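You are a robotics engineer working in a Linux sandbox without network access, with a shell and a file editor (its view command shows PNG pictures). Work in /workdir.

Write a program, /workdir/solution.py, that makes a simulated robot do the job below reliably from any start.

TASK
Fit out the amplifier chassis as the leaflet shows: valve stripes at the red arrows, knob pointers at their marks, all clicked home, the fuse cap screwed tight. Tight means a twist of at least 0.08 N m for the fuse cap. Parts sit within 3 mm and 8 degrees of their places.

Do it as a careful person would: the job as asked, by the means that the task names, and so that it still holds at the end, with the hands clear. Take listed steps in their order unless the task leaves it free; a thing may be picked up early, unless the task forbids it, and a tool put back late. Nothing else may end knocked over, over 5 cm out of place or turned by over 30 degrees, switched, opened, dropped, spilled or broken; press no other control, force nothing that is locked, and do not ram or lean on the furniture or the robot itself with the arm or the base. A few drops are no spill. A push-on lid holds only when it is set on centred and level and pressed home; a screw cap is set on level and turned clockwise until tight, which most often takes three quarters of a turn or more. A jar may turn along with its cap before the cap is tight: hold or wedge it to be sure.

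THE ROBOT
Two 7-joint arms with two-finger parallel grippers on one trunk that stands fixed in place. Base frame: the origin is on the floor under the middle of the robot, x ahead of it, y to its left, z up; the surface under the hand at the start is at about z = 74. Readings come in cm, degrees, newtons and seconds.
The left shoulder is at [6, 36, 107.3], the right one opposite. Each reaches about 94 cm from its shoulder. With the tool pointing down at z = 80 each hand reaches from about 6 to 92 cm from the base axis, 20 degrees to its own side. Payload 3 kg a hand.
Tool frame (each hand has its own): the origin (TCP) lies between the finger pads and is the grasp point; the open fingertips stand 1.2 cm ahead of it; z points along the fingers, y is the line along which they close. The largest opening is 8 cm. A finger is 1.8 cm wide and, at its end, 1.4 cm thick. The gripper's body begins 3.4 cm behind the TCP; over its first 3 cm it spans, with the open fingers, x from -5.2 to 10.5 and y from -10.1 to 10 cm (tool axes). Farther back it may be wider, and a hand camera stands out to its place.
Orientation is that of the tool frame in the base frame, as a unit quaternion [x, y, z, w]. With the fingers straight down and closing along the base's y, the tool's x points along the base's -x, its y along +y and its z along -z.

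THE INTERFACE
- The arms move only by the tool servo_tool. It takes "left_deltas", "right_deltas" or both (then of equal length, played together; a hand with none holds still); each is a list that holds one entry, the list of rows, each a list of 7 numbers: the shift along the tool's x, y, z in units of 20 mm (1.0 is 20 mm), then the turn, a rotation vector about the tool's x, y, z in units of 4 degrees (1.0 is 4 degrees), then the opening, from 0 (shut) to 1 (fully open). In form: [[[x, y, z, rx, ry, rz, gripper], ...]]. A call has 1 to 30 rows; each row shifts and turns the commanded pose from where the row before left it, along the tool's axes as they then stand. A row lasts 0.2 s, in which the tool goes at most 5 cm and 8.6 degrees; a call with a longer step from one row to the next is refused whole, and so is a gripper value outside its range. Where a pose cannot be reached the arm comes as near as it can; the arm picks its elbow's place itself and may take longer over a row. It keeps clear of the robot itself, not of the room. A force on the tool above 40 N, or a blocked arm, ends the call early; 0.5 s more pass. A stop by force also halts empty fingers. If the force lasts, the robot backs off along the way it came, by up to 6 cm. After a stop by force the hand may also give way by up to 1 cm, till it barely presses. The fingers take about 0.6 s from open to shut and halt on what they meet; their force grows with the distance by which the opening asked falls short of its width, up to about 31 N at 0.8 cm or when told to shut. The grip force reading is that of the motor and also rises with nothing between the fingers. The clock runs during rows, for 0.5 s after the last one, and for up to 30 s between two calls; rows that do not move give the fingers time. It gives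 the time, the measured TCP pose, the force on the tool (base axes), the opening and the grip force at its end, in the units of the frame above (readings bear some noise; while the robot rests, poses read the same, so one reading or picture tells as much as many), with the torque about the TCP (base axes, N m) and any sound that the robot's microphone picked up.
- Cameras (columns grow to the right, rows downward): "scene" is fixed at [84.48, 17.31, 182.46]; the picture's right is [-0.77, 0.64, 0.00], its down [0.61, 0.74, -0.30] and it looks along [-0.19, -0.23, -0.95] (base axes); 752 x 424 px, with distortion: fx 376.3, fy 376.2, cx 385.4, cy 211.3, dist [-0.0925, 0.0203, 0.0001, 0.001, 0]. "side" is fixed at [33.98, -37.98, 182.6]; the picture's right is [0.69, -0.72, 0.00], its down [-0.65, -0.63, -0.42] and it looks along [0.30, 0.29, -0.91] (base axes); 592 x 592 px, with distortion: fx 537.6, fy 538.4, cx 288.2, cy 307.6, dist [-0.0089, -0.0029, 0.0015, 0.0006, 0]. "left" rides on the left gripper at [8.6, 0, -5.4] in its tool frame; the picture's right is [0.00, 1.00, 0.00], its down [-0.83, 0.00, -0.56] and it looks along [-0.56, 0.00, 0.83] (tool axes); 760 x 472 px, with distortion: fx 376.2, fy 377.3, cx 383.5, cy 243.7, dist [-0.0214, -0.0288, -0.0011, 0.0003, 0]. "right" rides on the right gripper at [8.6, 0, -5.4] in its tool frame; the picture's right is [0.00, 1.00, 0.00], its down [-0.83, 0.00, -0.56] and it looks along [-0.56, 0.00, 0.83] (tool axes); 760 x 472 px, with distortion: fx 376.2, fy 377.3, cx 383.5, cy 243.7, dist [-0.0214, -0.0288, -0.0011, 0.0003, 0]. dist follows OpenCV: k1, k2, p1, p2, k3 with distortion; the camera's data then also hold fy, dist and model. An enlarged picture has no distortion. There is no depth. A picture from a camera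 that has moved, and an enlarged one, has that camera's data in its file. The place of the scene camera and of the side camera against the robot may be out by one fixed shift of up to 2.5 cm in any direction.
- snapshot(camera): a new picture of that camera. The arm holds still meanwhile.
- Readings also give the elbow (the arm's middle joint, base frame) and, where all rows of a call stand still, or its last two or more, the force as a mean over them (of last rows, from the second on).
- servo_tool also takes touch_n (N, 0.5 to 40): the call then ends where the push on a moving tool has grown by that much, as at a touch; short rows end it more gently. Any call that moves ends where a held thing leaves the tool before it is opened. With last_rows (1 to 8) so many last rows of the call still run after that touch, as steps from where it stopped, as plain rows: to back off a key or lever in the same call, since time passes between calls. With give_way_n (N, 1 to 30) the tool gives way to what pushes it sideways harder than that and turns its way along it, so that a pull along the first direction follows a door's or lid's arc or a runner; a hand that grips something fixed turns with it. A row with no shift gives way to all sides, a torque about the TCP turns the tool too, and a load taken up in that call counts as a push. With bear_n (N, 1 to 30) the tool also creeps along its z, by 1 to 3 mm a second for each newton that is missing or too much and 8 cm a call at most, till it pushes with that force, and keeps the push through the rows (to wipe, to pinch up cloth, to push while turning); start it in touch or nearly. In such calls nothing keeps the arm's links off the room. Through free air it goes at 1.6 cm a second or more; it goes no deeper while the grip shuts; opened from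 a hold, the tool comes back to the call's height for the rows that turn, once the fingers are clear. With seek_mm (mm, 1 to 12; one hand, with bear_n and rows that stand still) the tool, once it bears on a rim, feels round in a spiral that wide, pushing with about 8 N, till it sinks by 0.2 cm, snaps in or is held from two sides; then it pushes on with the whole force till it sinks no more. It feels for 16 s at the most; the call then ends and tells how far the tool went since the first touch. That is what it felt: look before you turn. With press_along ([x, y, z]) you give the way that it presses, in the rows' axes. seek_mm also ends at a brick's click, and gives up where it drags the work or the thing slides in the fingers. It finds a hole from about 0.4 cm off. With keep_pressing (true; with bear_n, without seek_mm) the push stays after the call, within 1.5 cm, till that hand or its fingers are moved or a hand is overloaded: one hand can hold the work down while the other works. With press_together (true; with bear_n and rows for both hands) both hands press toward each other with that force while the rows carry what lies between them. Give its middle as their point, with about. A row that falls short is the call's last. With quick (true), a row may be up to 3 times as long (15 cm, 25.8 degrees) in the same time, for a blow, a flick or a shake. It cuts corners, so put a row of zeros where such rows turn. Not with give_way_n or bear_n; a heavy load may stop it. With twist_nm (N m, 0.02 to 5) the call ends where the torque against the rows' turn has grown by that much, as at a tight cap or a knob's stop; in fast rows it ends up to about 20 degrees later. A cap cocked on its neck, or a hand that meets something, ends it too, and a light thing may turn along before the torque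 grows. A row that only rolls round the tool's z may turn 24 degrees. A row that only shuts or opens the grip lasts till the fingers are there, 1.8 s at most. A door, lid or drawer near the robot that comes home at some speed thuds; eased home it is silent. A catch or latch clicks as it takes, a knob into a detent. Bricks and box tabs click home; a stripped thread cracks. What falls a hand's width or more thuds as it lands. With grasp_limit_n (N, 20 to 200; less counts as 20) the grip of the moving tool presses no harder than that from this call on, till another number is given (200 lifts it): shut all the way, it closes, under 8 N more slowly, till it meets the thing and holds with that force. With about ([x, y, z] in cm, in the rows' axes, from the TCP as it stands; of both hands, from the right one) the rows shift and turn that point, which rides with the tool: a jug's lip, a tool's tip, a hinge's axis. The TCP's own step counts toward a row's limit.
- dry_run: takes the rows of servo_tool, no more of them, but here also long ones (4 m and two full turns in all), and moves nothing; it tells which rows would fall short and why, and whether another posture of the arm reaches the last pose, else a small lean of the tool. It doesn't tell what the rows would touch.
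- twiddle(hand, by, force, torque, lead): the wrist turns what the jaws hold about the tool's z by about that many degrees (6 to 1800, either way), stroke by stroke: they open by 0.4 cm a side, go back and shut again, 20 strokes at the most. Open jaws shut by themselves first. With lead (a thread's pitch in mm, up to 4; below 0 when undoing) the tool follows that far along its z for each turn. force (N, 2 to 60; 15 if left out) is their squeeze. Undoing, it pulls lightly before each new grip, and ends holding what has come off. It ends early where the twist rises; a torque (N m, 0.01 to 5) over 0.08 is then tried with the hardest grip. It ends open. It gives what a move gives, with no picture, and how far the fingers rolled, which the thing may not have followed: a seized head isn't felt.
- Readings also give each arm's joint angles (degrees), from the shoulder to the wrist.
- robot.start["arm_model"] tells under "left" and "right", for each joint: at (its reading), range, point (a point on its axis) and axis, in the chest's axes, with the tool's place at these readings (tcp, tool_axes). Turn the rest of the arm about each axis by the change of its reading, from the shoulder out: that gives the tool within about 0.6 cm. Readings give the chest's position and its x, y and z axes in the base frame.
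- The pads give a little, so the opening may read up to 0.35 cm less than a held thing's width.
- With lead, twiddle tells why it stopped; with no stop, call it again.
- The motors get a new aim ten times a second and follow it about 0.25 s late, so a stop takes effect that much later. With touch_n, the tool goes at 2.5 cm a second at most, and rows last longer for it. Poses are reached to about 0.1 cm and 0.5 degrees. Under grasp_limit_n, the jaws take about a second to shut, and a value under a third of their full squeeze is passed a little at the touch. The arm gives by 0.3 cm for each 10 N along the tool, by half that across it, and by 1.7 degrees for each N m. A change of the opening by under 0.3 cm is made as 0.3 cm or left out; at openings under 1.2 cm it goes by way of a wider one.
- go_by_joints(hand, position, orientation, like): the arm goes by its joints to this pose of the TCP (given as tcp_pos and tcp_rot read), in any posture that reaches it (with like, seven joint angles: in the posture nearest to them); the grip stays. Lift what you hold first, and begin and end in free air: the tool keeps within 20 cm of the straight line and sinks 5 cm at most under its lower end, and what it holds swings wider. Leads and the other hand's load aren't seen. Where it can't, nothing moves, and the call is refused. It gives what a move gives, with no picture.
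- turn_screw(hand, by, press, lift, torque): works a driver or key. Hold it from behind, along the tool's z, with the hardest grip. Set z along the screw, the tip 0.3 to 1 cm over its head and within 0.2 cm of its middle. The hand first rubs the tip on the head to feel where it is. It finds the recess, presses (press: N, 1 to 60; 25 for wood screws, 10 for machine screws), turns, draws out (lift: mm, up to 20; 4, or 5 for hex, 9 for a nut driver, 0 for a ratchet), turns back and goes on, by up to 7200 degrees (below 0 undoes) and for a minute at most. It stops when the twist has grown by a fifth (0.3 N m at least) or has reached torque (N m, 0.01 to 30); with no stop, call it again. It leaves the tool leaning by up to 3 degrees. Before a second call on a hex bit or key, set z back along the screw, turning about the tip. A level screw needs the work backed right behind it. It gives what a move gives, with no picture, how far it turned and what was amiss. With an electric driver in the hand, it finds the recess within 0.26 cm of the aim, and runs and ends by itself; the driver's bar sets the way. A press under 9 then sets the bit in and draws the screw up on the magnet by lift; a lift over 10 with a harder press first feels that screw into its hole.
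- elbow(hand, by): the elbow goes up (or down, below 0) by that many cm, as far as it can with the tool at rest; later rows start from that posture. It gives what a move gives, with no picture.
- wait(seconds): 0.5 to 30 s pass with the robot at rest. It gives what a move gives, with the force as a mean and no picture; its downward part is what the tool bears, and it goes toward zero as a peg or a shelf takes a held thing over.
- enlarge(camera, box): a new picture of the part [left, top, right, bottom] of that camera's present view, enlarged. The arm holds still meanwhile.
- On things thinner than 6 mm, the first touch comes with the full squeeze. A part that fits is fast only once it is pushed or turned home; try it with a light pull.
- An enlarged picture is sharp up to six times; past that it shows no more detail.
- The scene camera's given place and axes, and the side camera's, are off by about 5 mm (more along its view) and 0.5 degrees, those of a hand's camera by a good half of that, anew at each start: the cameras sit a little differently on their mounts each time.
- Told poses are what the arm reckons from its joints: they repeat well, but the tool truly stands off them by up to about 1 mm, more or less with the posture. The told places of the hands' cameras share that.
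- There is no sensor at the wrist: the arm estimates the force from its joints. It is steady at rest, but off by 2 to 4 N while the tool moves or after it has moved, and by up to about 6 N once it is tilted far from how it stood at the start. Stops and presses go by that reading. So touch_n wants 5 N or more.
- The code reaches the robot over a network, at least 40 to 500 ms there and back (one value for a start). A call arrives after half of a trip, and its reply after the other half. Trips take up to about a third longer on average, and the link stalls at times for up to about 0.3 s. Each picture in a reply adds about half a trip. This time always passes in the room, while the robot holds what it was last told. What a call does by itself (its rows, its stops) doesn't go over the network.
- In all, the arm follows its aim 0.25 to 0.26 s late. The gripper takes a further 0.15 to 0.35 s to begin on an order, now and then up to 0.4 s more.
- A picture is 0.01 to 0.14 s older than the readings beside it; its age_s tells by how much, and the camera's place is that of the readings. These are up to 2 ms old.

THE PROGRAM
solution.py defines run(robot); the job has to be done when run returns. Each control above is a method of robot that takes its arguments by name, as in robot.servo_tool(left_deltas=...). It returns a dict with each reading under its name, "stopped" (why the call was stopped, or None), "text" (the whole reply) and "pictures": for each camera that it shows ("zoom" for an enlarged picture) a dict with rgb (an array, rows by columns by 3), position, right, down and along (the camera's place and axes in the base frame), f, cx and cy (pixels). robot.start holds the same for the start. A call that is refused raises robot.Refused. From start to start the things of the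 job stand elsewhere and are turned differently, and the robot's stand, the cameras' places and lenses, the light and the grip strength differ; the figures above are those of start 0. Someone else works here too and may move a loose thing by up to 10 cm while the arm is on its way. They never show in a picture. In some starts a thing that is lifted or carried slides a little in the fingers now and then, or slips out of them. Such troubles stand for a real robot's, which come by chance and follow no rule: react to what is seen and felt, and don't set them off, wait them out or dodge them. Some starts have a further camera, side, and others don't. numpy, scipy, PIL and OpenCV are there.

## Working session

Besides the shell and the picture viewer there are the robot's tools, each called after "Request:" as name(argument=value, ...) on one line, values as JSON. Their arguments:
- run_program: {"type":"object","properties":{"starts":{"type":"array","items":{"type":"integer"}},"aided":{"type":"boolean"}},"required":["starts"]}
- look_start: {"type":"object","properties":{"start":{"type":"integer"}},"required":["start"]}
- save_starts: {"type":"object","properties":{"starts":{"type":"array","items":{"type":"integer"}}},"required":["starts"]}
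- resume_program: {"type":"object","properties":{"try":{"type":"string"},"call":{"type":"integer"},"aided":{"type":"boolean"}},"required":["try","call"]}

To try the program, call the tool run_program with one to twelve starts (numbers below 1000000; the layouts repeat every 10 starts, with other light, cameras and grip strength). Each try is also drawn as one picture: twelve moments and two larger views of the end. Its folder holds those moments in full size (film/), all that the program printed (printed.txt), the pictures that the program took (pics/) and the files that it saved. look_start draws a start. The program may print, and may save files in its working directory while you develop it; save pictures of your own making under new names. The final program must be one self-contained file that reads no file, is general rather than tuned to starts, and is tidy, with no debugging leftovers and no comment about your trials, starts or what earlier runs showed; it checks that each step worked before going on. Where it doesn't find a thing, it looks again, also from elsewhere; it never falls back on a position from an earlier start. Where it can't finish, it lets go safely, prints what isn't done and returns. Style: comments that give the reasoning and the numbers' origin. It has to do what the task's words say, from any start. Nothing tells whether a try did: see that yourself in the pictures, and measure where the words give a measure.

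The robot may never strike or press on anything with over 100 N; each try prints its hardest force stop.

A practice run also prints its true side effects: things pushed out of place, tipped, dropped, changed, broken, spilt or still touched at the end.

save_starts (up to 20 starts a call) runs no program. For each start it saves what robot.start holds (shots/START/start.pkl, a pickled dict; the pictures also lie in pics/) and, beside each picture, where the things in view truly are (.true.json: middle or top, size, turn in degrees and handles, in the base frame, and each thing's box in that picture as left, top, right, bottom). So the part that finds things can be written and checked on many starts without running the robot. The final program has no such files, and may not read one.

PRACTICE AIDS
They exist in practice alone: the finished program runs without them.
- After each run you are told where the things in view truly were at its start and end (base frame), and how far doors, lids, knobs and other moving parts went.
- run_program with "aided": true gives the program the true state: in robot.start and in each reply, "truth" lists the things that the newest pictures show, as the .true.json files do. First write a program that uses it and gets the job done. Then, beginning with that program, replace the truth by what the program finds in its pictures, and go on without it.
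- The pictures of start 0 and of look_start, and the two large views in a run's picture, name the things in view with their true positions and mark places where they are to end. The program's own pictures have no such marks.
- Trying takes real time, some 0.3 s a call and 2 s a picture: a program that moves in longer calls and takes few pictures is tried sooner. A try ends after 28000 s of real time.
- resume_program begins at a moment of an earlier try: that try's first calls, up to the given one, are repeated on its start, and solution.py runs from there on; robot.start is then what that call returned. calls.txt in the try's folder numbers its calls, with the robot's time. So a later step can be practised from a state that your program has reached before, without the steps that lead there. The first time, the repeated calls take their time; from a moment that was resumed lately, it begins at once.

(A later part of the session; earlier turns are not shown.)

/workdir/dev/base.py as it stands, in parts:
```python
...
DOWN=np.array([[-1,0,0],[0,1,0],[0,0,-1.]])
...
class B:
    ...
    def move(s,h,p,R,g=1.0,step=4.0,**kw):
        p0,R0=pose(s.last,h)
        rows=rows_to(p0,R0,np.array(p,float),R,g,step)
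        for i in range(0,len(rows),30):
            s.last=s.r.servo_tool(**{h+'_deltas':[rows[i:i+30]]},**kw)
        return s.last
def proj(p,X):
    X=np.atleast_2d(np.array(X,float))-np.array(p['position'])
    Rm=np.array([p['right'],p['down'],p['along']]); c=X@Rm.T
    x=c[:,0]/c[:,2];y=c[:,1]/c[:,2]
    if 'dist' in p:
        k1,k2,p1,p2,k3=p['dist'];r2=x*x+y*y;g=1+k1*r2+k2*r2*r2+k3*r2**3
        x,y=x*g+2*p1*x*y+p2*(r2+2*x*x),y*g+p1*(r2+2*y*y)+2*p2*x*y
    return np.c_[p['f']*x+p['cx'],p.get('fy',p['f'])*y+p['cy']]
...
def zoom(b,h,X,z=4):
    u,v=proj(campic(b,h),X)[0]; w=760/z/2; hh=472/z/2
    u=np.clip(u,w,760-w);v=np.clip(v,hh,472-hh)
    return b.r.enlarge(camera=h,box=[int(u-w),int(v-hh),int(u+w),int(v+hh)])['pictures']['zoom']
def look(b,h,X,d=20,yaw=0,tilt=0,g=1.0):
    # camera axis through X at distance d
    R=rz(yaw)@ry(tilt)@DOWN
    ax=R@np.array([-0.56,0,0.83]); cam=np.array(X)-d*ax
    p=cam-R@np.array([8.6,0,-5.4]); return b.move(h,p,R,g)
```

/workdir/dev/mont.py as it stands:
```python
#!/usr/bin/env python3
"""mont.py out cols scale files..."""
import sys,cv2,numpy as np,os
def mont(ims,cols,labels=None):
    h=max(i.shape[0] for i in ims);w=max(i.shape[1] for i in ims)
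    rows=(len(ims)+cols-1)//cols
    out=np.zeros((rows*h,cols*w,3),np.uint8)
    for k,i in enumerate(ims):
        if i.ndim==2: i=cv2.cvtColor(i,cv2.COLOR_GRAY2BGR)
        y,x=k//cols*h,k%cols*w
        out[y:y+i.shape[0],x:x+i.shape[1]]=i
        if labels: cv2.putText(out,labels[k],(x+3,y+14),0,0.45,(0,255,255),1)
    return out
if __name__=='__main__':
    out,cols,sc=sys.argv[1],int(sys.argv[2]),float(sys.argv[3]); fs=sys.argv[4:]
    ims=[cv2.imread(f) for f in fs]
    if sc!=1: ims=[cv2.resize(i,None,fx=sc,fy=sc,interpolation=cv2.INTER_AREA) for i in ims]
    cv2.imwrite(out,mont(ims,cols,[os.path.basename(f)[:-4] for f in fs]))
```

View /workdir/pics/m.png

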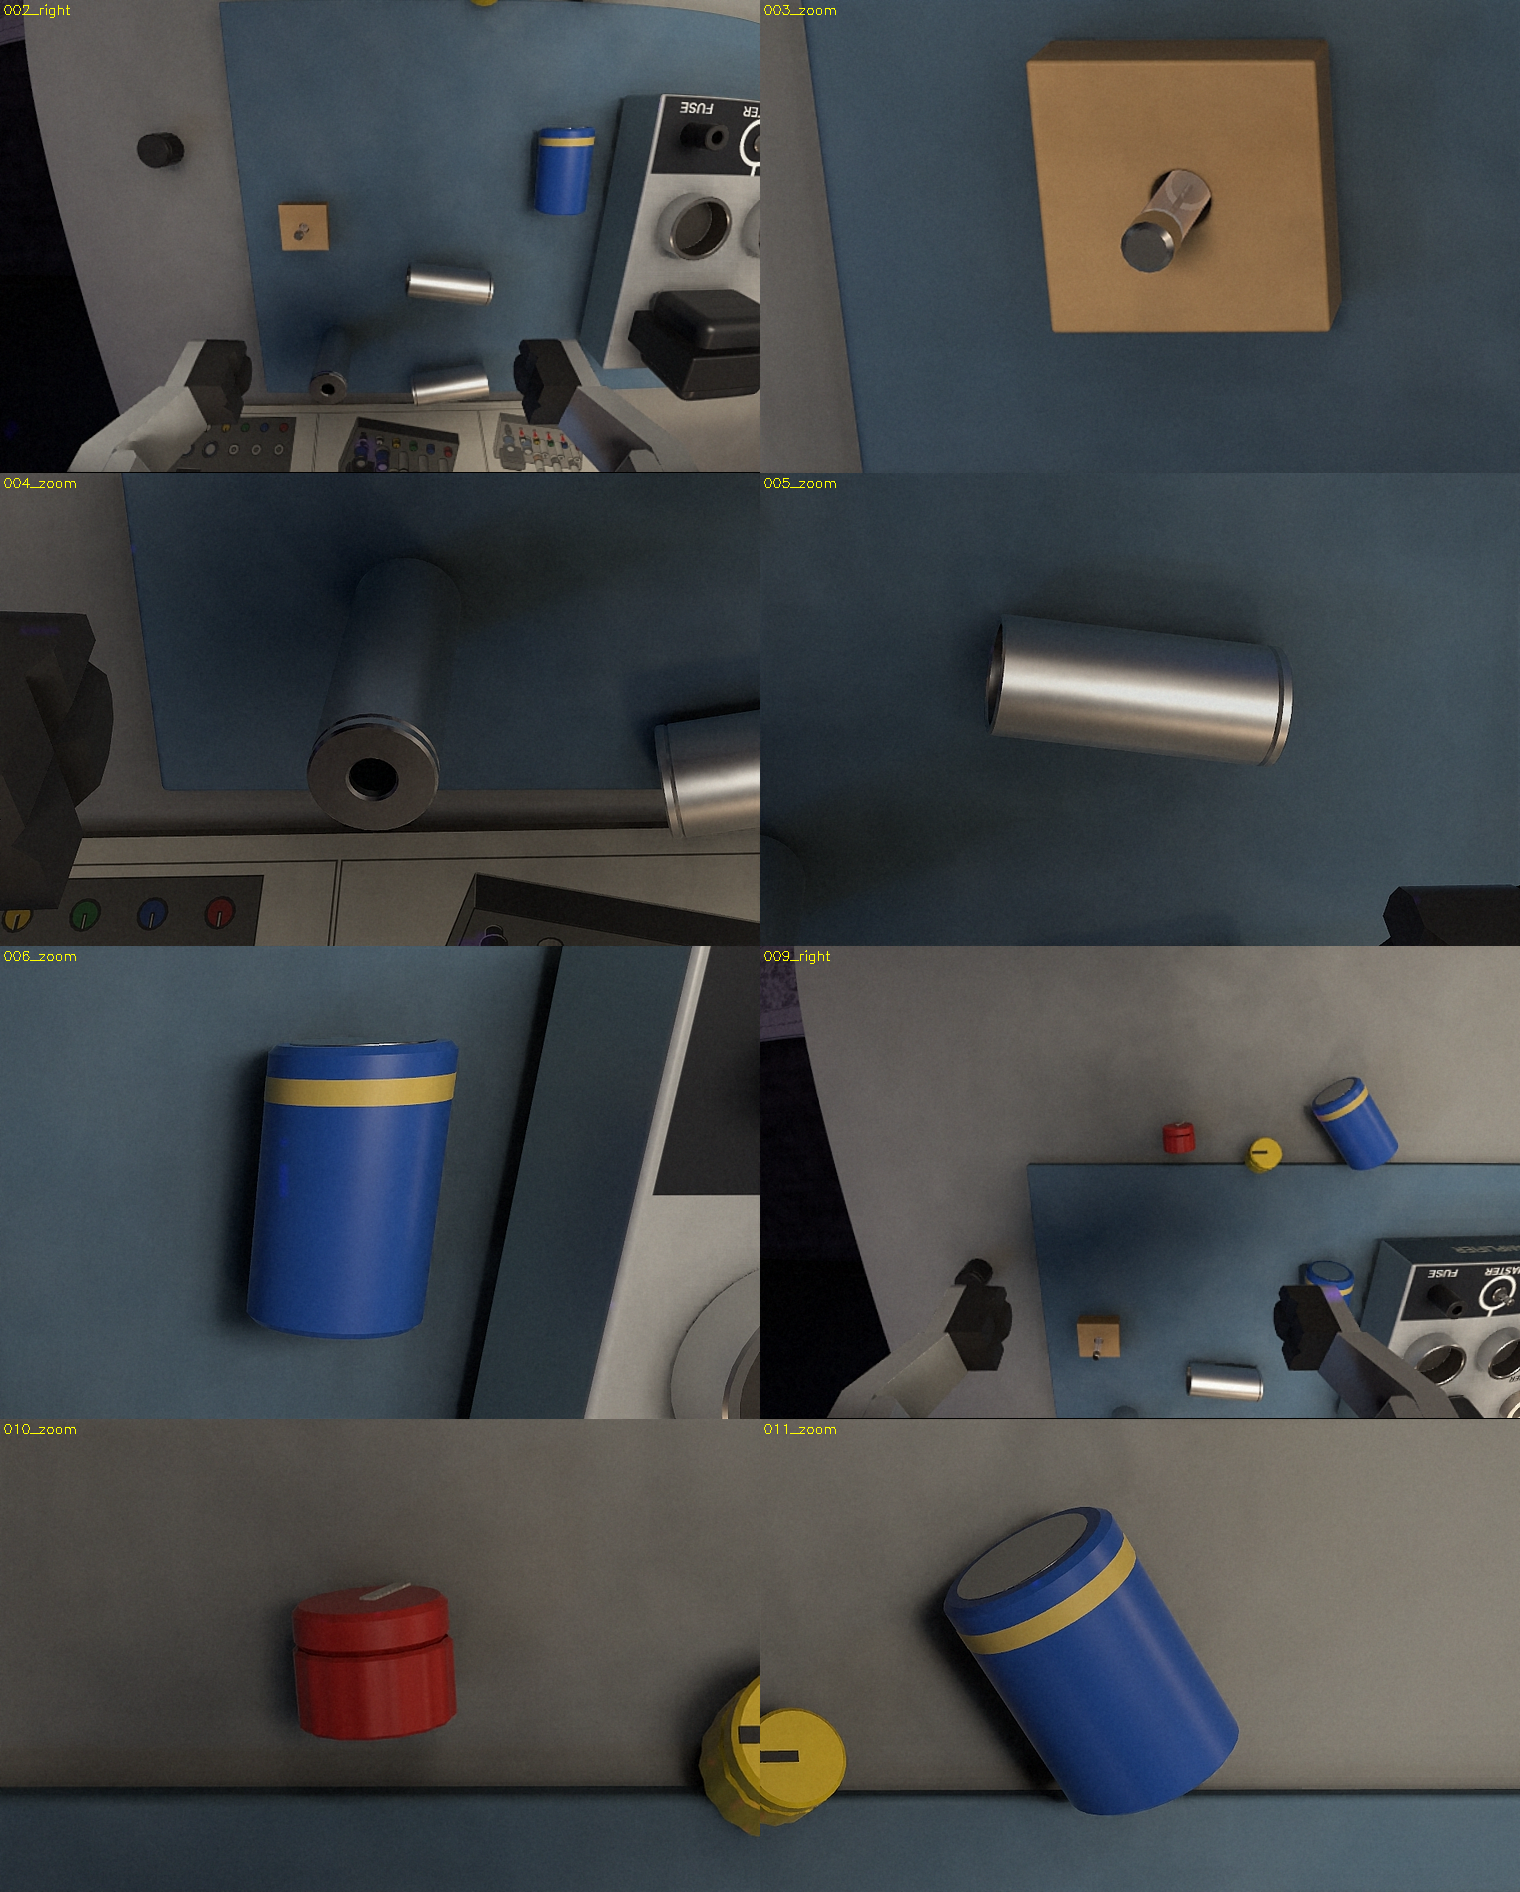

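View /workdir/pics/m2.png

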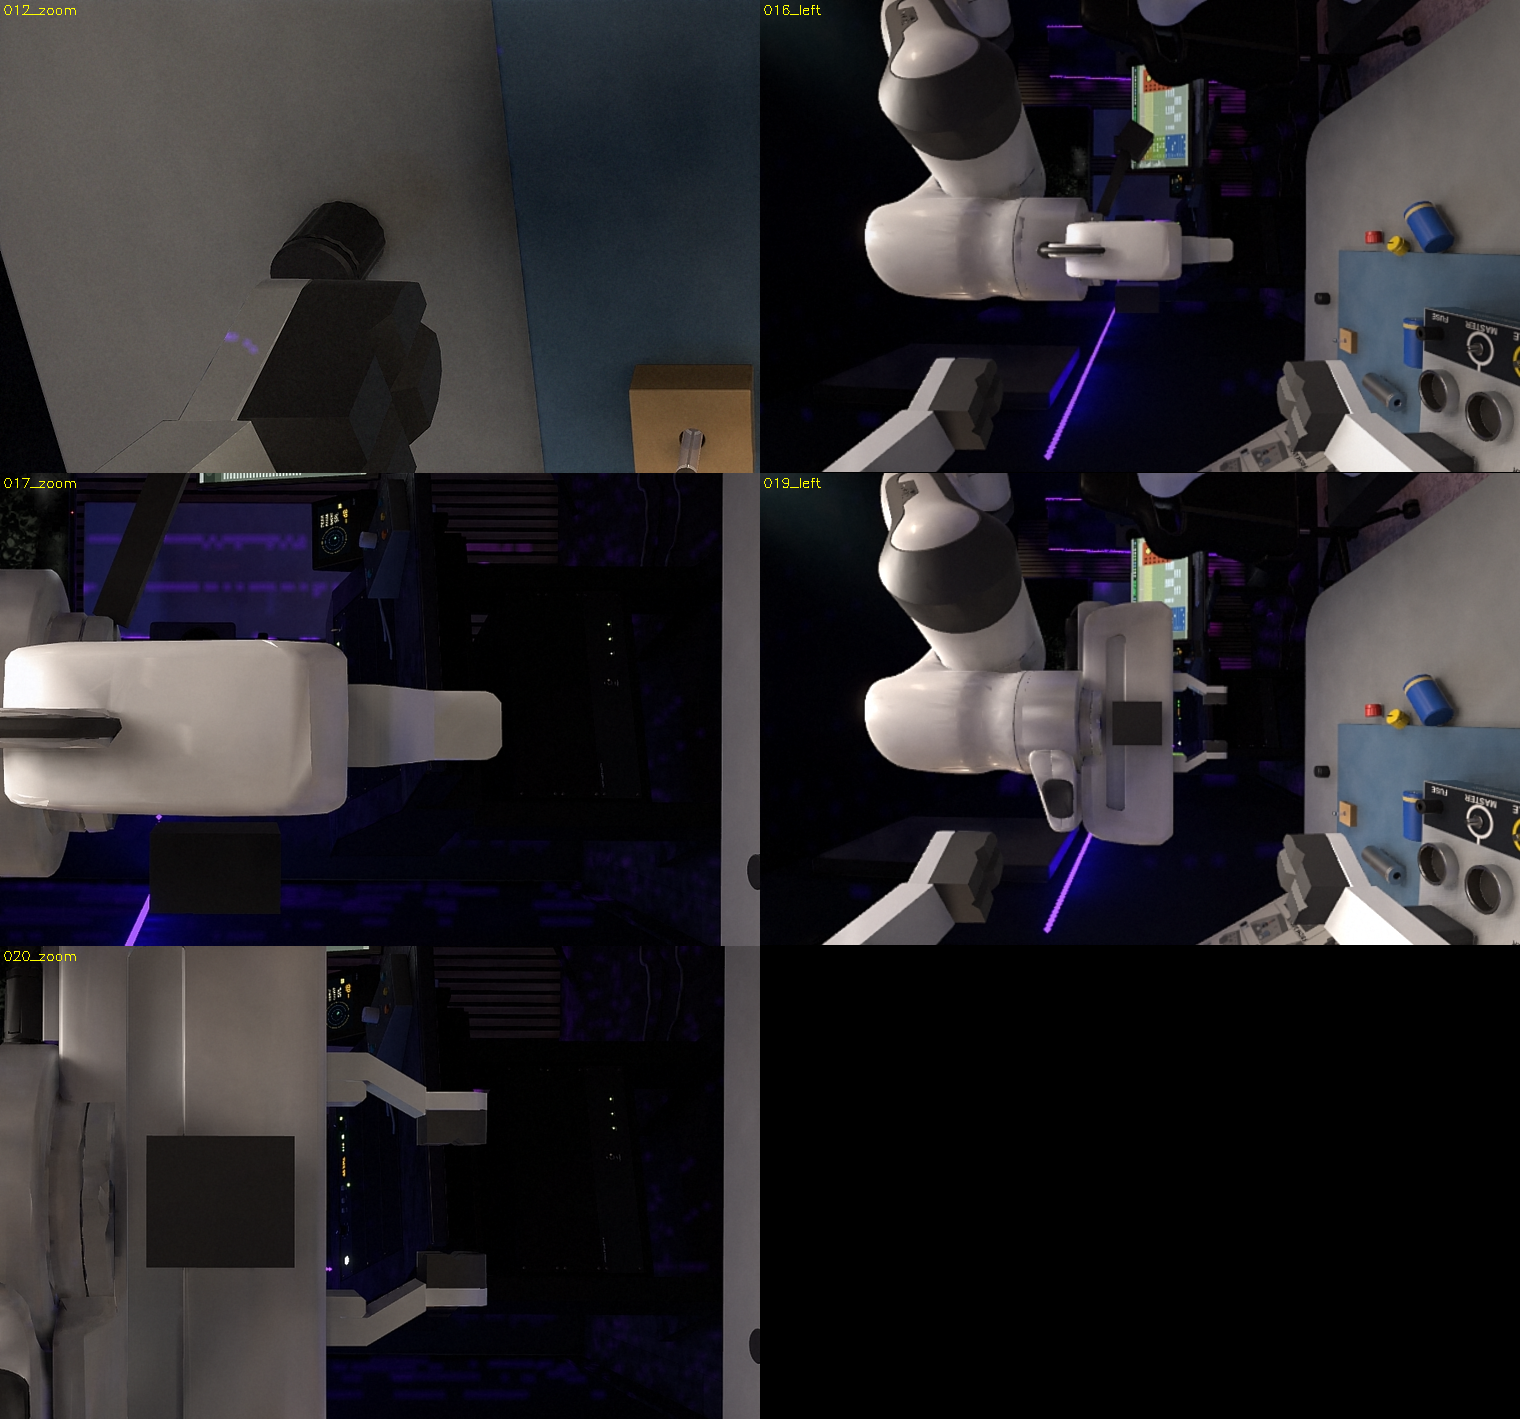

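```bash
cd /workdir; cat > dev/io_.py <<'E'
import cv2,json,numpy as np,glob
def load(f):
    j=json.load(open(f[:-4]+'.json'))
    for k in('position','right','down','along','dist'):
        if k in j: j[k]=np.array(j[k],float)
    j['rgb']=cv2.imread(f)[:,:,::-1].copy(); return j
def proj(p,X):
    X=np.atleast_2d(np.array(X,float))-np.array(p['position'])
    Rm=np.array([p['right'],p['down'],p['along']]); c=X@Rm.T
    x=c[:,0]/c[:,2];y=c[:,1]/c[:,2]
    if 'dist' in p:
        k1,k2,p1,p2,k3=p['dist'];r2=x*x+y*y;g=1+k1*r2+k2*r2*r2+k3*r2**3
        x,y=x*g+2*p1*x*y+p2*(r2+2*x*x),y*g+p1*(r2+2*y*y)+2*p2*x*y
    return np.c_[p['f']*x+p['cx'],p.get('fy',p['f'])*y+p['cy']]
def rect(p,o,eu,ev,ur,vr,s,grid=1.0):
    us=np.arange(ur[0],ur[1],1/s);vs=np.arange(vr[0],vr[1],1/s)
    U,V=np.meshgrid(us,vs); X=np.array(o)+U.reshape(-1,1)*np.array(eu)+V.reshape(-1,1)*np.array(ev)
    uv=proj(p,X).astype(np.float32).reshape(*U.shape,2)
    im=cv2.remap(p['rgb'][:,:,::-1],uv[...,0],uv[...,1],cv2.INTER_CUBIC)
    if grid:
        o2=im.copy()
        for u in np.arange(np.ceil(ur[0]/grid)*grid,ur[1],grid):
            x=int(round((u-ur[0])*s)); cv2.line(o2,(x,0),(x,im.shape[0]),(0,255,0),1); cv2.putText(im,f'{u:g}',(x+1,10),0,0.35,(0,255,255),1)
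        for v in np.arange(np.ceil(vr[0]/grid)*grid,vr[1],grid):
            y=int(round((v-vr[0])*s)); cv2.line(o2,(0,y),(im.shape[1],y),(0,255,0),1); cv2.putText(im,f'{v:g}',(1,y-1),0,0.35,(0,255,255),1)
        im=cv2.addWeighted(im,0.8,o2,0.2,0)
    return im
E
python3 - <<'E'
import sys; sys.path.insert(0,'dev')
from io_ import *
p=load('runs/004_start2/pics/002_right.png')
cv2.imwrite('pics/a.png',rect(p,[71.5,-1,78.8],[0,1,0],[1,0,0],(-18,18),(-11,11),36))
g=lambda im:(255*(im/255.)**0.5).astype(np.uint8)
d='runs/005_start2/pics/'
a=rect(load(d+'016_left.png'),[55,-8,105],[0,0,-1],[-1,0,0],(-26,3),(-8,14),26)
b=rect(load(d+'017_zoom.png'),[55,-8,105],[0,0,-1],[-1,0,0],(-9,3),(-6,6),48)
c=rect(load(d+'020_zoom.png'),[55,-8,105],[0,0,-1],[-1,0,0],(-9,3),(-6,6),48)
from mont import mont
cv2.imwrite('pics/b.png',g(mont([a,b,c],3)))
E
```

```text
(no output)
```

View /workdir/pics/a.png

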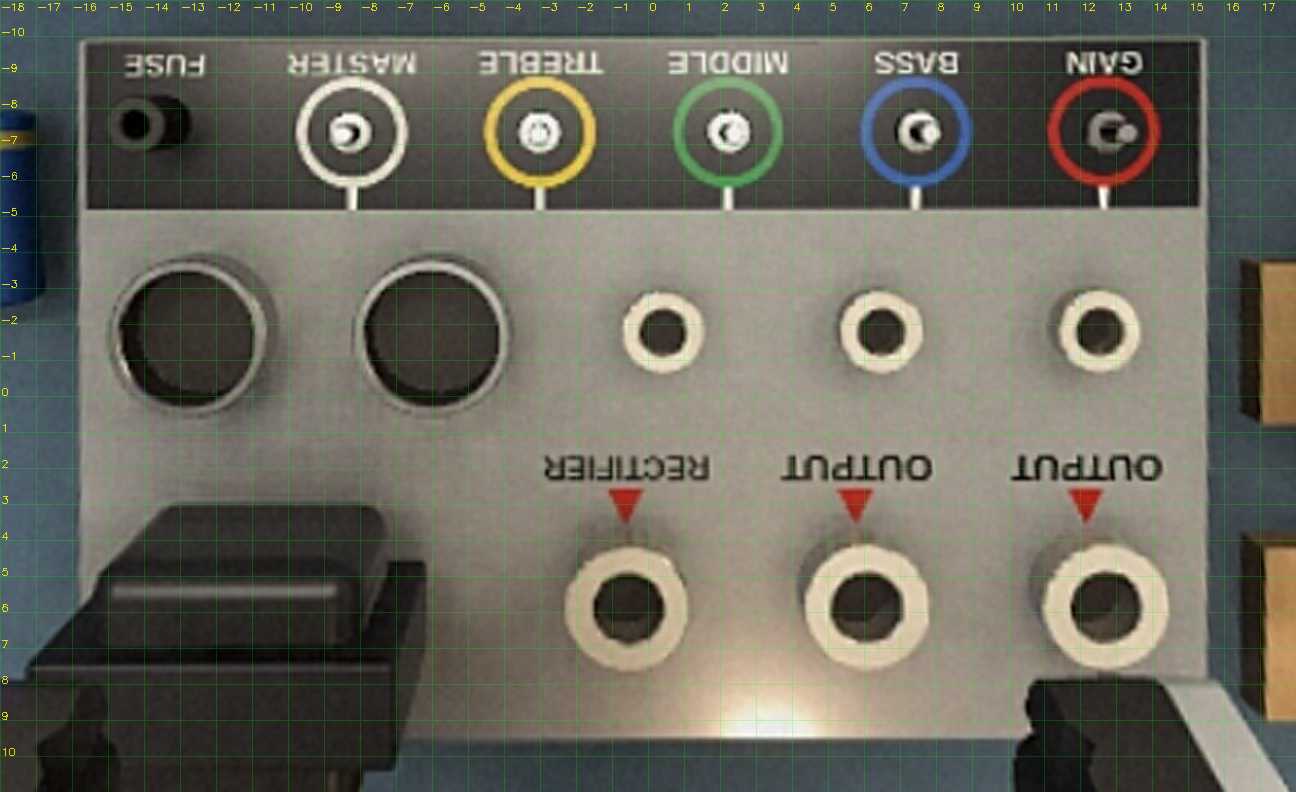

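View /workdir/pics/b.png

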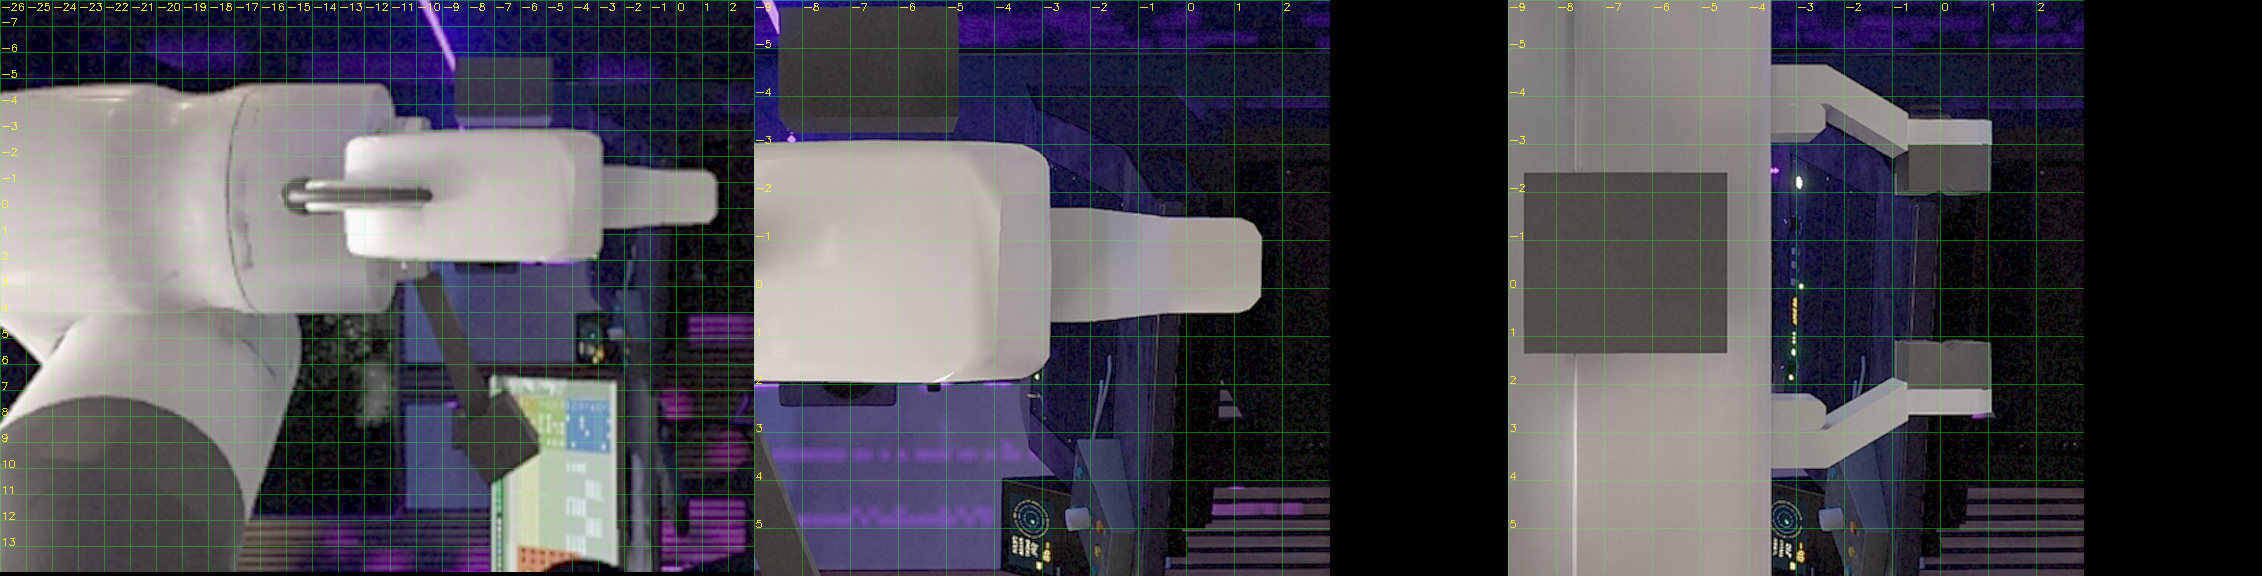

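```bash
cd /workdir; cat > solution.py <<'E'
exec(open('/workdir/dev/base.py').read())
def run(robot):
    b=B(robot)
    b.move('left',[45,45,110],DOWN)
    for X,d,yaw,tilt in (([71.5,-1,78],36,0,25),([70,-1,78],34,0,-5),([71.5,-1,78],36,60,5),([71.5,-1,78],36,-50,5),([71.5,-1,78],36,100,15)):
        look(b,'right',X,d,yaw,tilt); print(b.last['stopped'],b.last['right_joint angles'])
        zoom(b,'right',X,1.6)
        zoom(b,'right',[66,-10,79],3.5)
        zoom(b,'right',[74,7,79],3.5)
    # right-hand parts from three sides
    for d,yaw,tilt in ((30,0,15),(30,50,-8),(30,-50,-8)):
        look(b,'right',[70,-35,76],d,yaw,tilt); print(b.last['stopped'],b.last['right_joint angles'])
        for X,z in (([71,-40,76.4],6),([81.5,-38,78],4),([75.6,-28.9,76.2],4),([66.6,-21.2,76.6],4),([65,-51.5,75],6)):
            zoom(b,'right',X,z)
    b.move('right',[45,-45,110],DOWN)
    for X,d,yaw,tilt in (([71.5,-1,78],36,0,20),([71.5,-1,78],36,-60,5),([71.5,-1,78],36,50,5)):
        look(b,'left',X,d,yaw,tilt); print(b.last['stopped'],b.last['left_joint angles'])
        zoom(b,'left',X,1.6)
    for d,yaw,tilt in ((30,0,-10),(30,55,-8),(30,-55,-8)):
        look(b,'left',[72,29,78],d,yaw,tilt); print(b.last['stopped'],b.last['left_joint angles'])
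        for X,z in (([80,32.5,79],2.8),([71,32.5,78],3.3),([71.8,21.6,77.5],3),([62.7,24.9,75.8],4),([60.7,33.8,75.7],6)):
            zoom(b,'left',X,z)
E
```

```text
(no output)
```

Request:
run_program(starts=[2], aided=true)

```text
start 2: the program ran to its end; ended at 65 s after 64 calls; force stops 0; side effects: none; picture: runs/006_start2/film.png
truly, at the start (base frame, cm): amplifier chassis middle [71.5, -1.0, 80.1], turned -90.0 degrees; glass fuse middle [71.0, -40.0, 76.4], turned -90.0 degrees; small valve middle [71.0, 36.0, 78.1], turned -90.0 degrees; screening can middle [75.6, -28.9, 76.2], turned 172.0 degrees; small valve middle [71.0, 29.0, 78.1], turned -90.0 degrees; screening can middle [85.4, -28.3, 76.2], turned 10.0 degrees; small valve middle [62.7, 24.9, 75.8], turned 131.0 degrees; screening can middle [81.5, -38.0, 78.0], turned -90.0 degrees; output valve middle [80.0, 29.0, 79.7], turned -65.0 degrees; output valve middle [71.8, 21.6, 77.5], turned 107.0 degrees; rectifier valve middle [80.0, 36.0, 78.9], turned -55.0 degrees; filter capacitor middle [52.3, -21.1, 75.7], turned 121.0 degrees; filter capacitor middle [66.6, -21.2, 76.6], turned 93.0 degrees; red pointer knob middle [53.3, -33.5, 75.1], turned 96.0 degrees; blue pointer knob middle [56.3, 19.8, 75.7], turned 50.0 degrees; green pointer knob middle [60.7, 33.8, 75.7], turned 27.0 degrees
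truly, at the end (base frame, cm): amplifier chassis middle [71.5, -1.0, 80.1], turned -90.0 degrees; glass fuse middle [71.0, -40.0, 76.4], turned -90.0 degrees; small valve middle [71.0, 36.0, 78.1], turned -90.0 degrees; screening can middle [75.6, -28.9, 76.2], turned 172.0 degrees; small valve middle [71.0, 29.0, 78.1], turned -90.0 degrees; screening can middle [85.4, -28.3, 76.2], turned 10.0 degrees; small valve middle [62.7, 24.9, 75.8], turned 131.0 degrees; screening can middle [81.5, -38.0, 78.0], turned -90.0 degrees; output valve middle [80.0, 29.0, 79.7], turned -65.0 degrees; output valve middle [71.8, 21.6, 77.5], turned 107.0 degrees; rectifier valve middle [80.0, 36.0, 78.9], turned -55.0 degrees; filter capacitor middle [52.3, -21.1, 75.7], turned 121.0 degrees; filter capacitor middle [66.6, -21.2, 76.6], turned 93.0 degrees; red pointer knob middle [53.3, -33.5, 75.1], turned 96.0 degrees; blue pointer knob middle [56.3, 19.8, 75.7], turned 50.0 degrees; green pointer knob middle [60.7, 33.8, 75.7], turned 27.0 degrees
None [22.6, 62.2, 8.0, 22.3, 3.1, 114.8, 28.4]
None [27.2, 15.2, 8.1, 111.0, -6.8, 50.1, 38.9]
None [14.7, 25.1, 12.1, 89.0, -8.4, 70.9, -31.0]
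None [33.6, 36.1, 0.5, 71.7, 5.1, 72.9, 82.8]
None [19.3, 40.1, 14.5, 64.1, -23.6, 82.7, -65.2]
None [2.5, 25.0, -1.9, 96.5, 1.0, 73.6, 0.8]
None [-12.0, 12.7, 3.5, 123.7, 9.4, 40.1, -66.2]
None [16.2, 13.1, -5.7, 123.2, -9.1, 40.0, 67.7]
None [22.8, 55.8, 11.1, 33.7, 0.6, 107.5, 30.7]
None [12.6, 27.4, 16.9, 86.2, -11.2, 72.1, -28.5]
None [32.7, 39.0, 3.9, 66.9, 2.7, 74.5, 85.7]
None [8.9, 5.7, -1.5, 132.7, -2.2, 31.8, 8.6]
None [20.9, 17.8, -4.8, 112.3, -8.3, 47.7, 77.4]
None [-9.9, 14.3, 7.1, 118.3, 7.4, 43.5, -63.8]
```

```bash
cd /workdir; d=$(ls -d runs/* | tail -1); echo $d; ls $d/pics/*zoom.png | wc -l; dev/mont.py pics/m.png 5 0.4 $(ls $d/pics/*zoom.png | sed -n '16,30p;34,48p')
```

```text
runs/006_start2
48
```

View /workdir/pics/m.png

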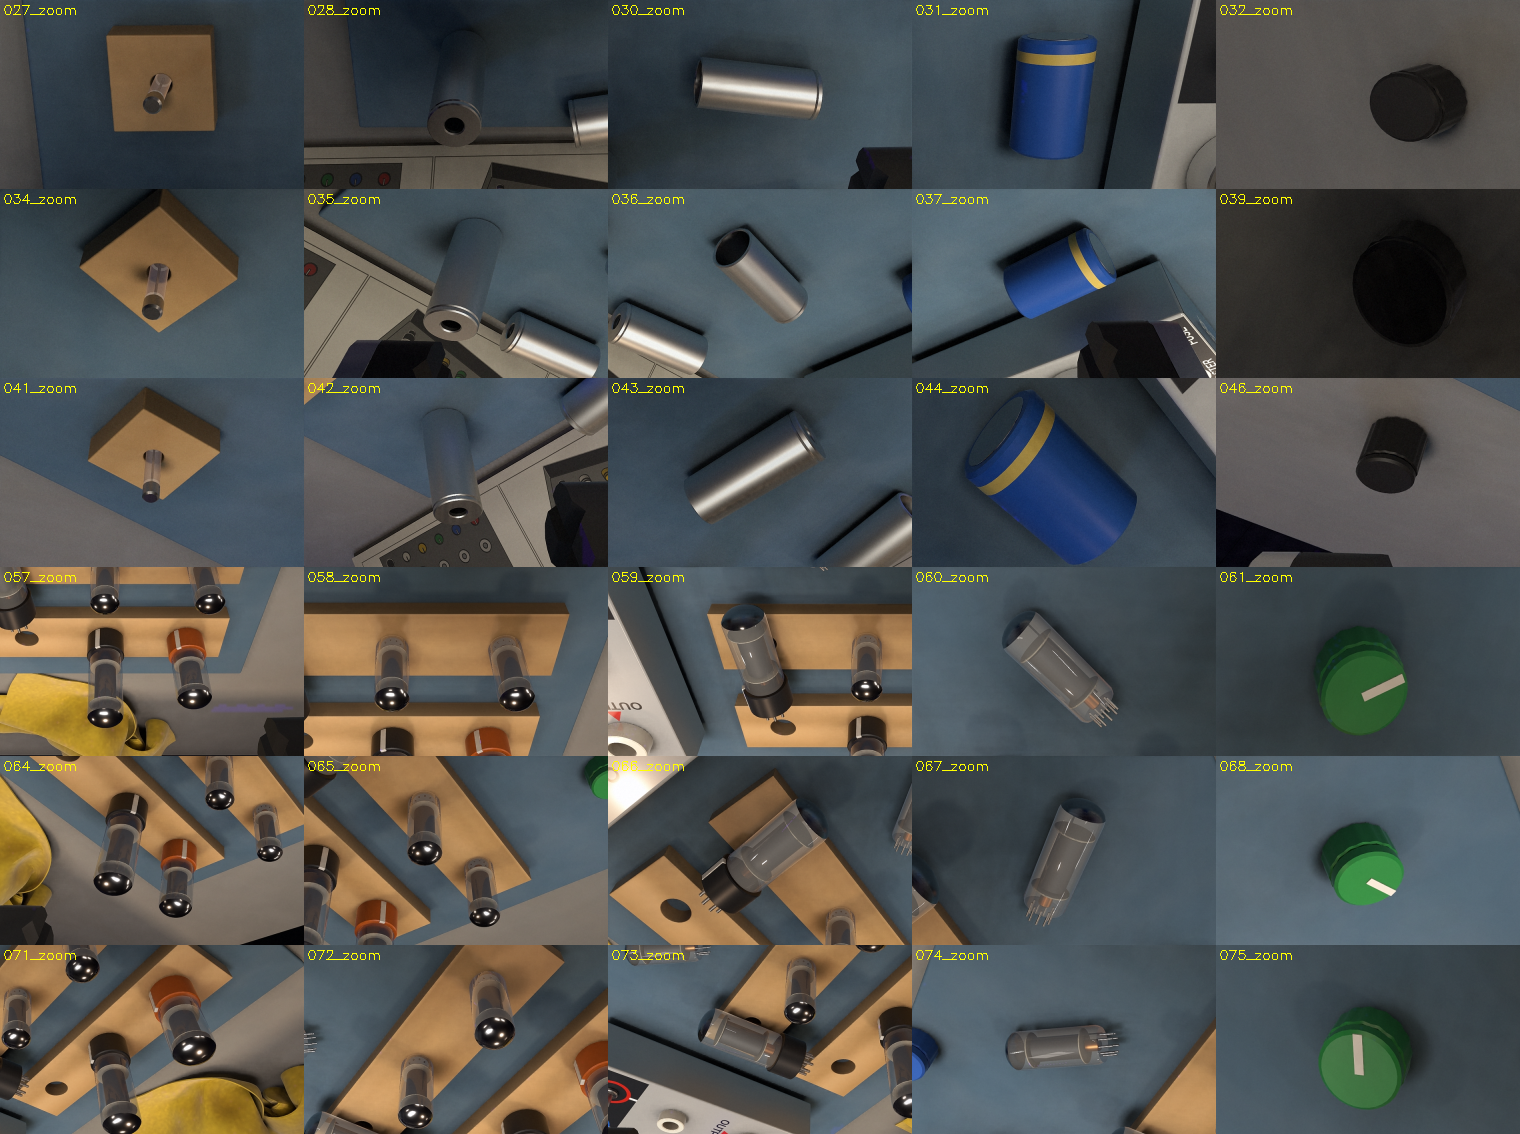

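```bash
cd /workdir; cat > dev/meas.py <<'E'
import sys; sys.path.insert(0,'/workdir/dev')
from io_ import *
from scipy.optimize import least_squares
from scipy.spatial.transform import Rotation as Rot
def corr(p,m):
    q=dict(p); R0=np.array([p['right'],p['down'],p['along']])
    R=Rot.from_rotvec(m[3:6],degrees=True).as_matrix()@R0
    q['position']=p['position']+R0.T@m[:3]; q['right'],q['down'],q['along']=R; return q
def edges(p,uv,n,rng,sig=1.0):
    if 'F' not in p: p['F']=cv2.GaussianBlur(np.sqrt(p['rgb'].astype(np.float32)+4),(0,0),sig)
    t=np.arange(-rng-1,rng+1.01,0.5)
    P=(uv[:,None]+n[:,None]*t[None,:,None]).astype(np.float32)
    S=cv2.remap(p['F'],P[...,0],P[...,1],cv2.INTER_LINEAR,borderMode=cv2.BORDER_REPLICATE)
    G=np.linalg.norm(S[:,2:]-S[:,:-2],axis=2); t=t[1:-1]
    k=np.argmax((G*np.exp(-0.5*(t/rng)**2))[:,1:-1],1)+1; i=np.arange(len(k))
    a,b,c=G[i,k-1],G[i,k],G[i,k+1]
    off=t[k]+0.5*np.clip(0.5*(a-c)/np.minimum(a-2*b+c,-1e-6),-1,1)
    H,W=p['rgb'].shape[:2]
    ok=(uv[:,0]>2)&(uv[:,0]<W-3)&(uv[:,1]>2)&(uv[:,1]<H-3)&(b>=a)&(b>=c)&(b>0.15)
    return off,b*ok
def ring(x,y,z,r,n=32):
    a=np.arange(n)*2*np.pi/n
    return np.c_[x+r*np.cos(a),y+r*np.sin(a),np.full(n,z)],np.c_[-np.sin(a),np.cos(a),0*a]
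def seg(p,q,n=24):
    p,q=np.array(p,float),np.array(q,float);t=np.linspace(0.05,0.95,n)[:,None]
    return p+t*(q-p),np.tile((q-p)/np.linalg.norm(q-p),(n,1))
def fit(model,P,free,views,ranges,verbose=True):
    P=dict(P)
    for rng in ranges:
        obs=[]
        for v in views:
            X,T,q=model(P,v); uv=proj(q,X); t=proj(q,X+0.01*T)-uv; t/=np.linalg.norm(t,axis=1)[:,None]; n=np.c_[-t[:,1],t[:,0]]
            s=v['f']/np.linalg.norm(X.mean(0)-v['position'])
            off,w=edges(v,uv,n,max(1.5,rng*s)); ok=w>0
            obs.append((ok,(uv+off[:,None]*n)[ok],n[ok],s))
        def res(x):
            Q=dict(P);Q.update(zip(free,x)); o=[]
            for v,(ok,tg,n,s) in zip(views,obs):
                X,T,q=model(Q,v); o.append(((proj(q,X[ok])-tg)*n).sum(1)/s)
            o.append([1e-2*(Q[k]-P[k]) for k in free])
            return np.concatenate(o)
        r=least_squares(res,[P[k] for k in free],loss='cauchy',f_scale=max(rng/4,0.012),max_nfev=8); P.update(zip(free,r.x))
        if verbose: print(rng,'med',np.median(abs(r.fun)).round(4),len(r.fun))
    return P
def draw(model,P,v):
    X,T,q=model(P,v); im=v['rgb'][:,:,::-1].copy()
    for u in proj(q,X):
        if abs(u).max()<3000: cv2.circle(im,(int(u[0]*16),int(u[1]*16)),14,(0,255,0),-1,cv2.LINE_AA,4)
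    return im
E
cat > dev/m_ch.py <<'E'
from meas import *
import pickle
fs=sorted(glob.glob('/workdir/runs/006_start2/pics/*zoom.png'))
V=[load(f) for f in fs[:15]]+[load(f) for f in fs[30:33]]
for i,v in enumerate(V): v['h']='r' if i<15 else 'l'; v['i']=i//3 if i<15 else i-10
P=dict(z=78.3,kx=-7.3,ky=13.0,kd=5.3,kro=1.58,kri=1.3,bx=5.5,by=12.5,bd=6.5,bh=1.2,bro=1.6,bri=0.92,sx=-1.6,sy=12.5,sd=6,sh=0.8,sro=1.1,sri=0.62,
 cx=-1.6,cy=-5.5,cd=6.8,ch=1.5,cro=2.1,cri=1.82,fx=-7.3,fy=-13,fh=2,fro=0.75,fri=0.38,hx=10,hy=16,st=-5.1,ph=1.5,pr=0.28)
for h in 'rl':
    for k in range(6): P[h+str(k)]=0
for i in range(8):
    for k in range(3): P[f'd{i}{k}']=0
lvl=0
def model(P,v):
    L=[]
    for i in range(5):
        L+=[ring(P['kx'],P['ky']-i*P['kd'],0,P['kro'])]
        if lvl: L+=[ring(P['kx'],P['ky']-i*P['kd'],0,P['kri'])]
        if lvl>1: L+=[ring(P['kx'],P['ky']-i*P['kd'],P['ph'],P['pr'],12)]
    for c,n in(('b',3),('s',3),('c',2),('f',1)):
        for i in range(n):
            if lvl or c in 'bs':
                for r in('ro','ri'): L+=[ring(P[c+'x'],P[c+'y']-i*P.get(c+'d',0),P[c+'h'],P[c+r])]
    a,b=P['hx'],P['hy']
    L+=[seg([-a,-b,0],[-a,b,0],60),seg([a,-b,0],[a,b,0],60),seg([-a,-b,0],[a,-b,0],50),seg([-a,b,0],[a,b,0],50),seg([P['st'],-b,0],[P['st'],b,0],60)]
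    X=np.vstack([l[0] for l in L])+[71.5,-1,P['z']]+np.array([P[f"d{v['i']}{k}"] for k in range(3)]);T=np.vstack([l[1] for l in L])
    return X,T,corr(v,np.array([P[v['h']+str(k)] for k in range(6)]))
cam=[h+str(k) for h in 'rl' for k in range(6)]
W=[V[i] for i in (0,3,6,9,12,15,16,17)]
P=fit(model,P,cam+['z'],W,[0.8,0.6,0.4])
g=[k for k in P if k[0] in 'kbs']
P=fit(model,P,cam+['z']+[k for k in g if k!='kri'],W,[0.4,0.3,0.2])
lvl=1
g=[k for k in P if k[0] in 'kbscf']
P=fit(model,P,cam+['z']+g,V,[0.3,0.2,0.12])
lvl=2
P=fit(model,P,cam+['z','ph','pr']+g,V,[0.2,0.1,0.08])
print({k:round(float(v),3) for k,v in P.items() if k[0]!='d'})
P=fit(model,P,['ph','pr','hx','hy']+g+[k for k in P if k[0]=='d'],V,[0.1,0.06,0.05])
print({k:round(float(v),3) for k,v in P.items()})
pickle.dump(P,open('/workdir/dev/ch.pkl','wb'))
from mont import mont
cv2.imwrite('/workdir/pics/a.png',mont([draw(model,P,V[i]) for i in (3,4,7,8)],2))
E
cd dev; time python3 m_ch.py
```

```text
0.8 med 0.1505 5662
0.6 med 0.0792 5760
0.4 med 0.0601 5638
0.4 med 0.0244 5639
0.3 med 0.0194 5715
0.2 med 0.0177 5712
0.3 med 0.0184 12116
0.2 med 0.017 11818
0.12 med 0.0142 10551
0.2 med 0.0162 12448
0.1 med 0.0123 11084
0.08 med 0.0106 10023
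{'z': 79.292, 'kx': -7.338, 'ky': 13.03, 'kd': 5.328, 'kro': 1.571, 'kri': 1.26, 'bx': 5.621, 'by': 12.525, 'bd': 6.539, 'bh': 1.276, 'bro': 1.695, 'bri': 0.972, 'sx': -1.816, 'sy': 12.524, 'sd': 6.03, 'sh': 0.871, 'sro': 1.114, 'sri': 0.659, 'cx': -1.812, 'cy': -5.87, 'cd': 6.629, 'ch': 1.464, 'cro': 1.861, 'cri': 1.86, 'fx': -7.308, 'fy': -13.005, 'fh': 2.075, 'fro': 0.71, 'fri': 0.321, 'hx': 10.0, 'hy': 16.0, 'st': -5.158, 'ph': 1.422, 'pr': 0.228, 'r0': -0.018, 'r1': -0.007, 'r2': -1.165, 'r3': 0.347, 'r4': -0.089, 'r5': -0.159, 'l0': -0.049, 'l1': -0.254, 'l2': -0.283, 'l3': -0.216, 'l4': -0.335, 'l5': 0.317}
0.1 med 0.0098 11133
0.06 med 0.008 10489
0.05 med 0.0075 10159
{'z': 79.292, 'kx': -7.373, 'ky': 13.179, 'kd': 5.38, 'kro': 1.586, 'kri': 1.273, 'bx': 5.719, 'by': 12.674, 'bd': 6.605, 'bh': 1.267, 'bro': 1.711, 'bri': 0.982, 'sx': -1.794, 'sy': 12.674, 'sd': 6.094, 'sh': 0.859, 'sro': 1.124, 'sri': 0.665, 'cx': -1.794, 'cy': -5.91, 'cd': 6.692, 'ch': 1.474, 'cro': 1.877, 'cri': 1.877, 'fx': -7.354, 'fy': -13.104, 'fh': 2.108, 'fro': 0.709, 'fri': 0.326, 'hx': 10.089, 'hy': 16.148, 'st': -5.175, 'ph': 1.424, 'pr': 0.229, 'r0': -0.018, 'r1': -0.007, 'r2': -1.165, 'r3': 0.347, 'r4': -0.089, 'r5': -0.159, 'l0': -0.049, 'l1': -0.254, 'l2': -0.283, 'l3': -0.216, 'l4': -0.335, 'l5': 0.317, 'd00': 0.05, 'd01': 0.002, 'd02': -0.328, 'd10': 0.2, 'd11': -0.022, 'd12': -0.254, 'd20': 0.049, 'd21': 0.112, 'd22': -0.291, 'd30': 0.085, 'd31': -0.159, 'd32': -0.304, 'd40': -0.046, 'd41': 0.112, 'd42': -0.283, 'd50': 0.062, 'd51': -0.048, 'd52': -0.346, 'd60': 0.082, 'd61': -0.279, 'd62': -0.301, 'd70': 0.054, 'd71': 0.117, 'd72': -0.276}
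real	1m5.948s
user	1m18.278s
sys	0m0.220s
```

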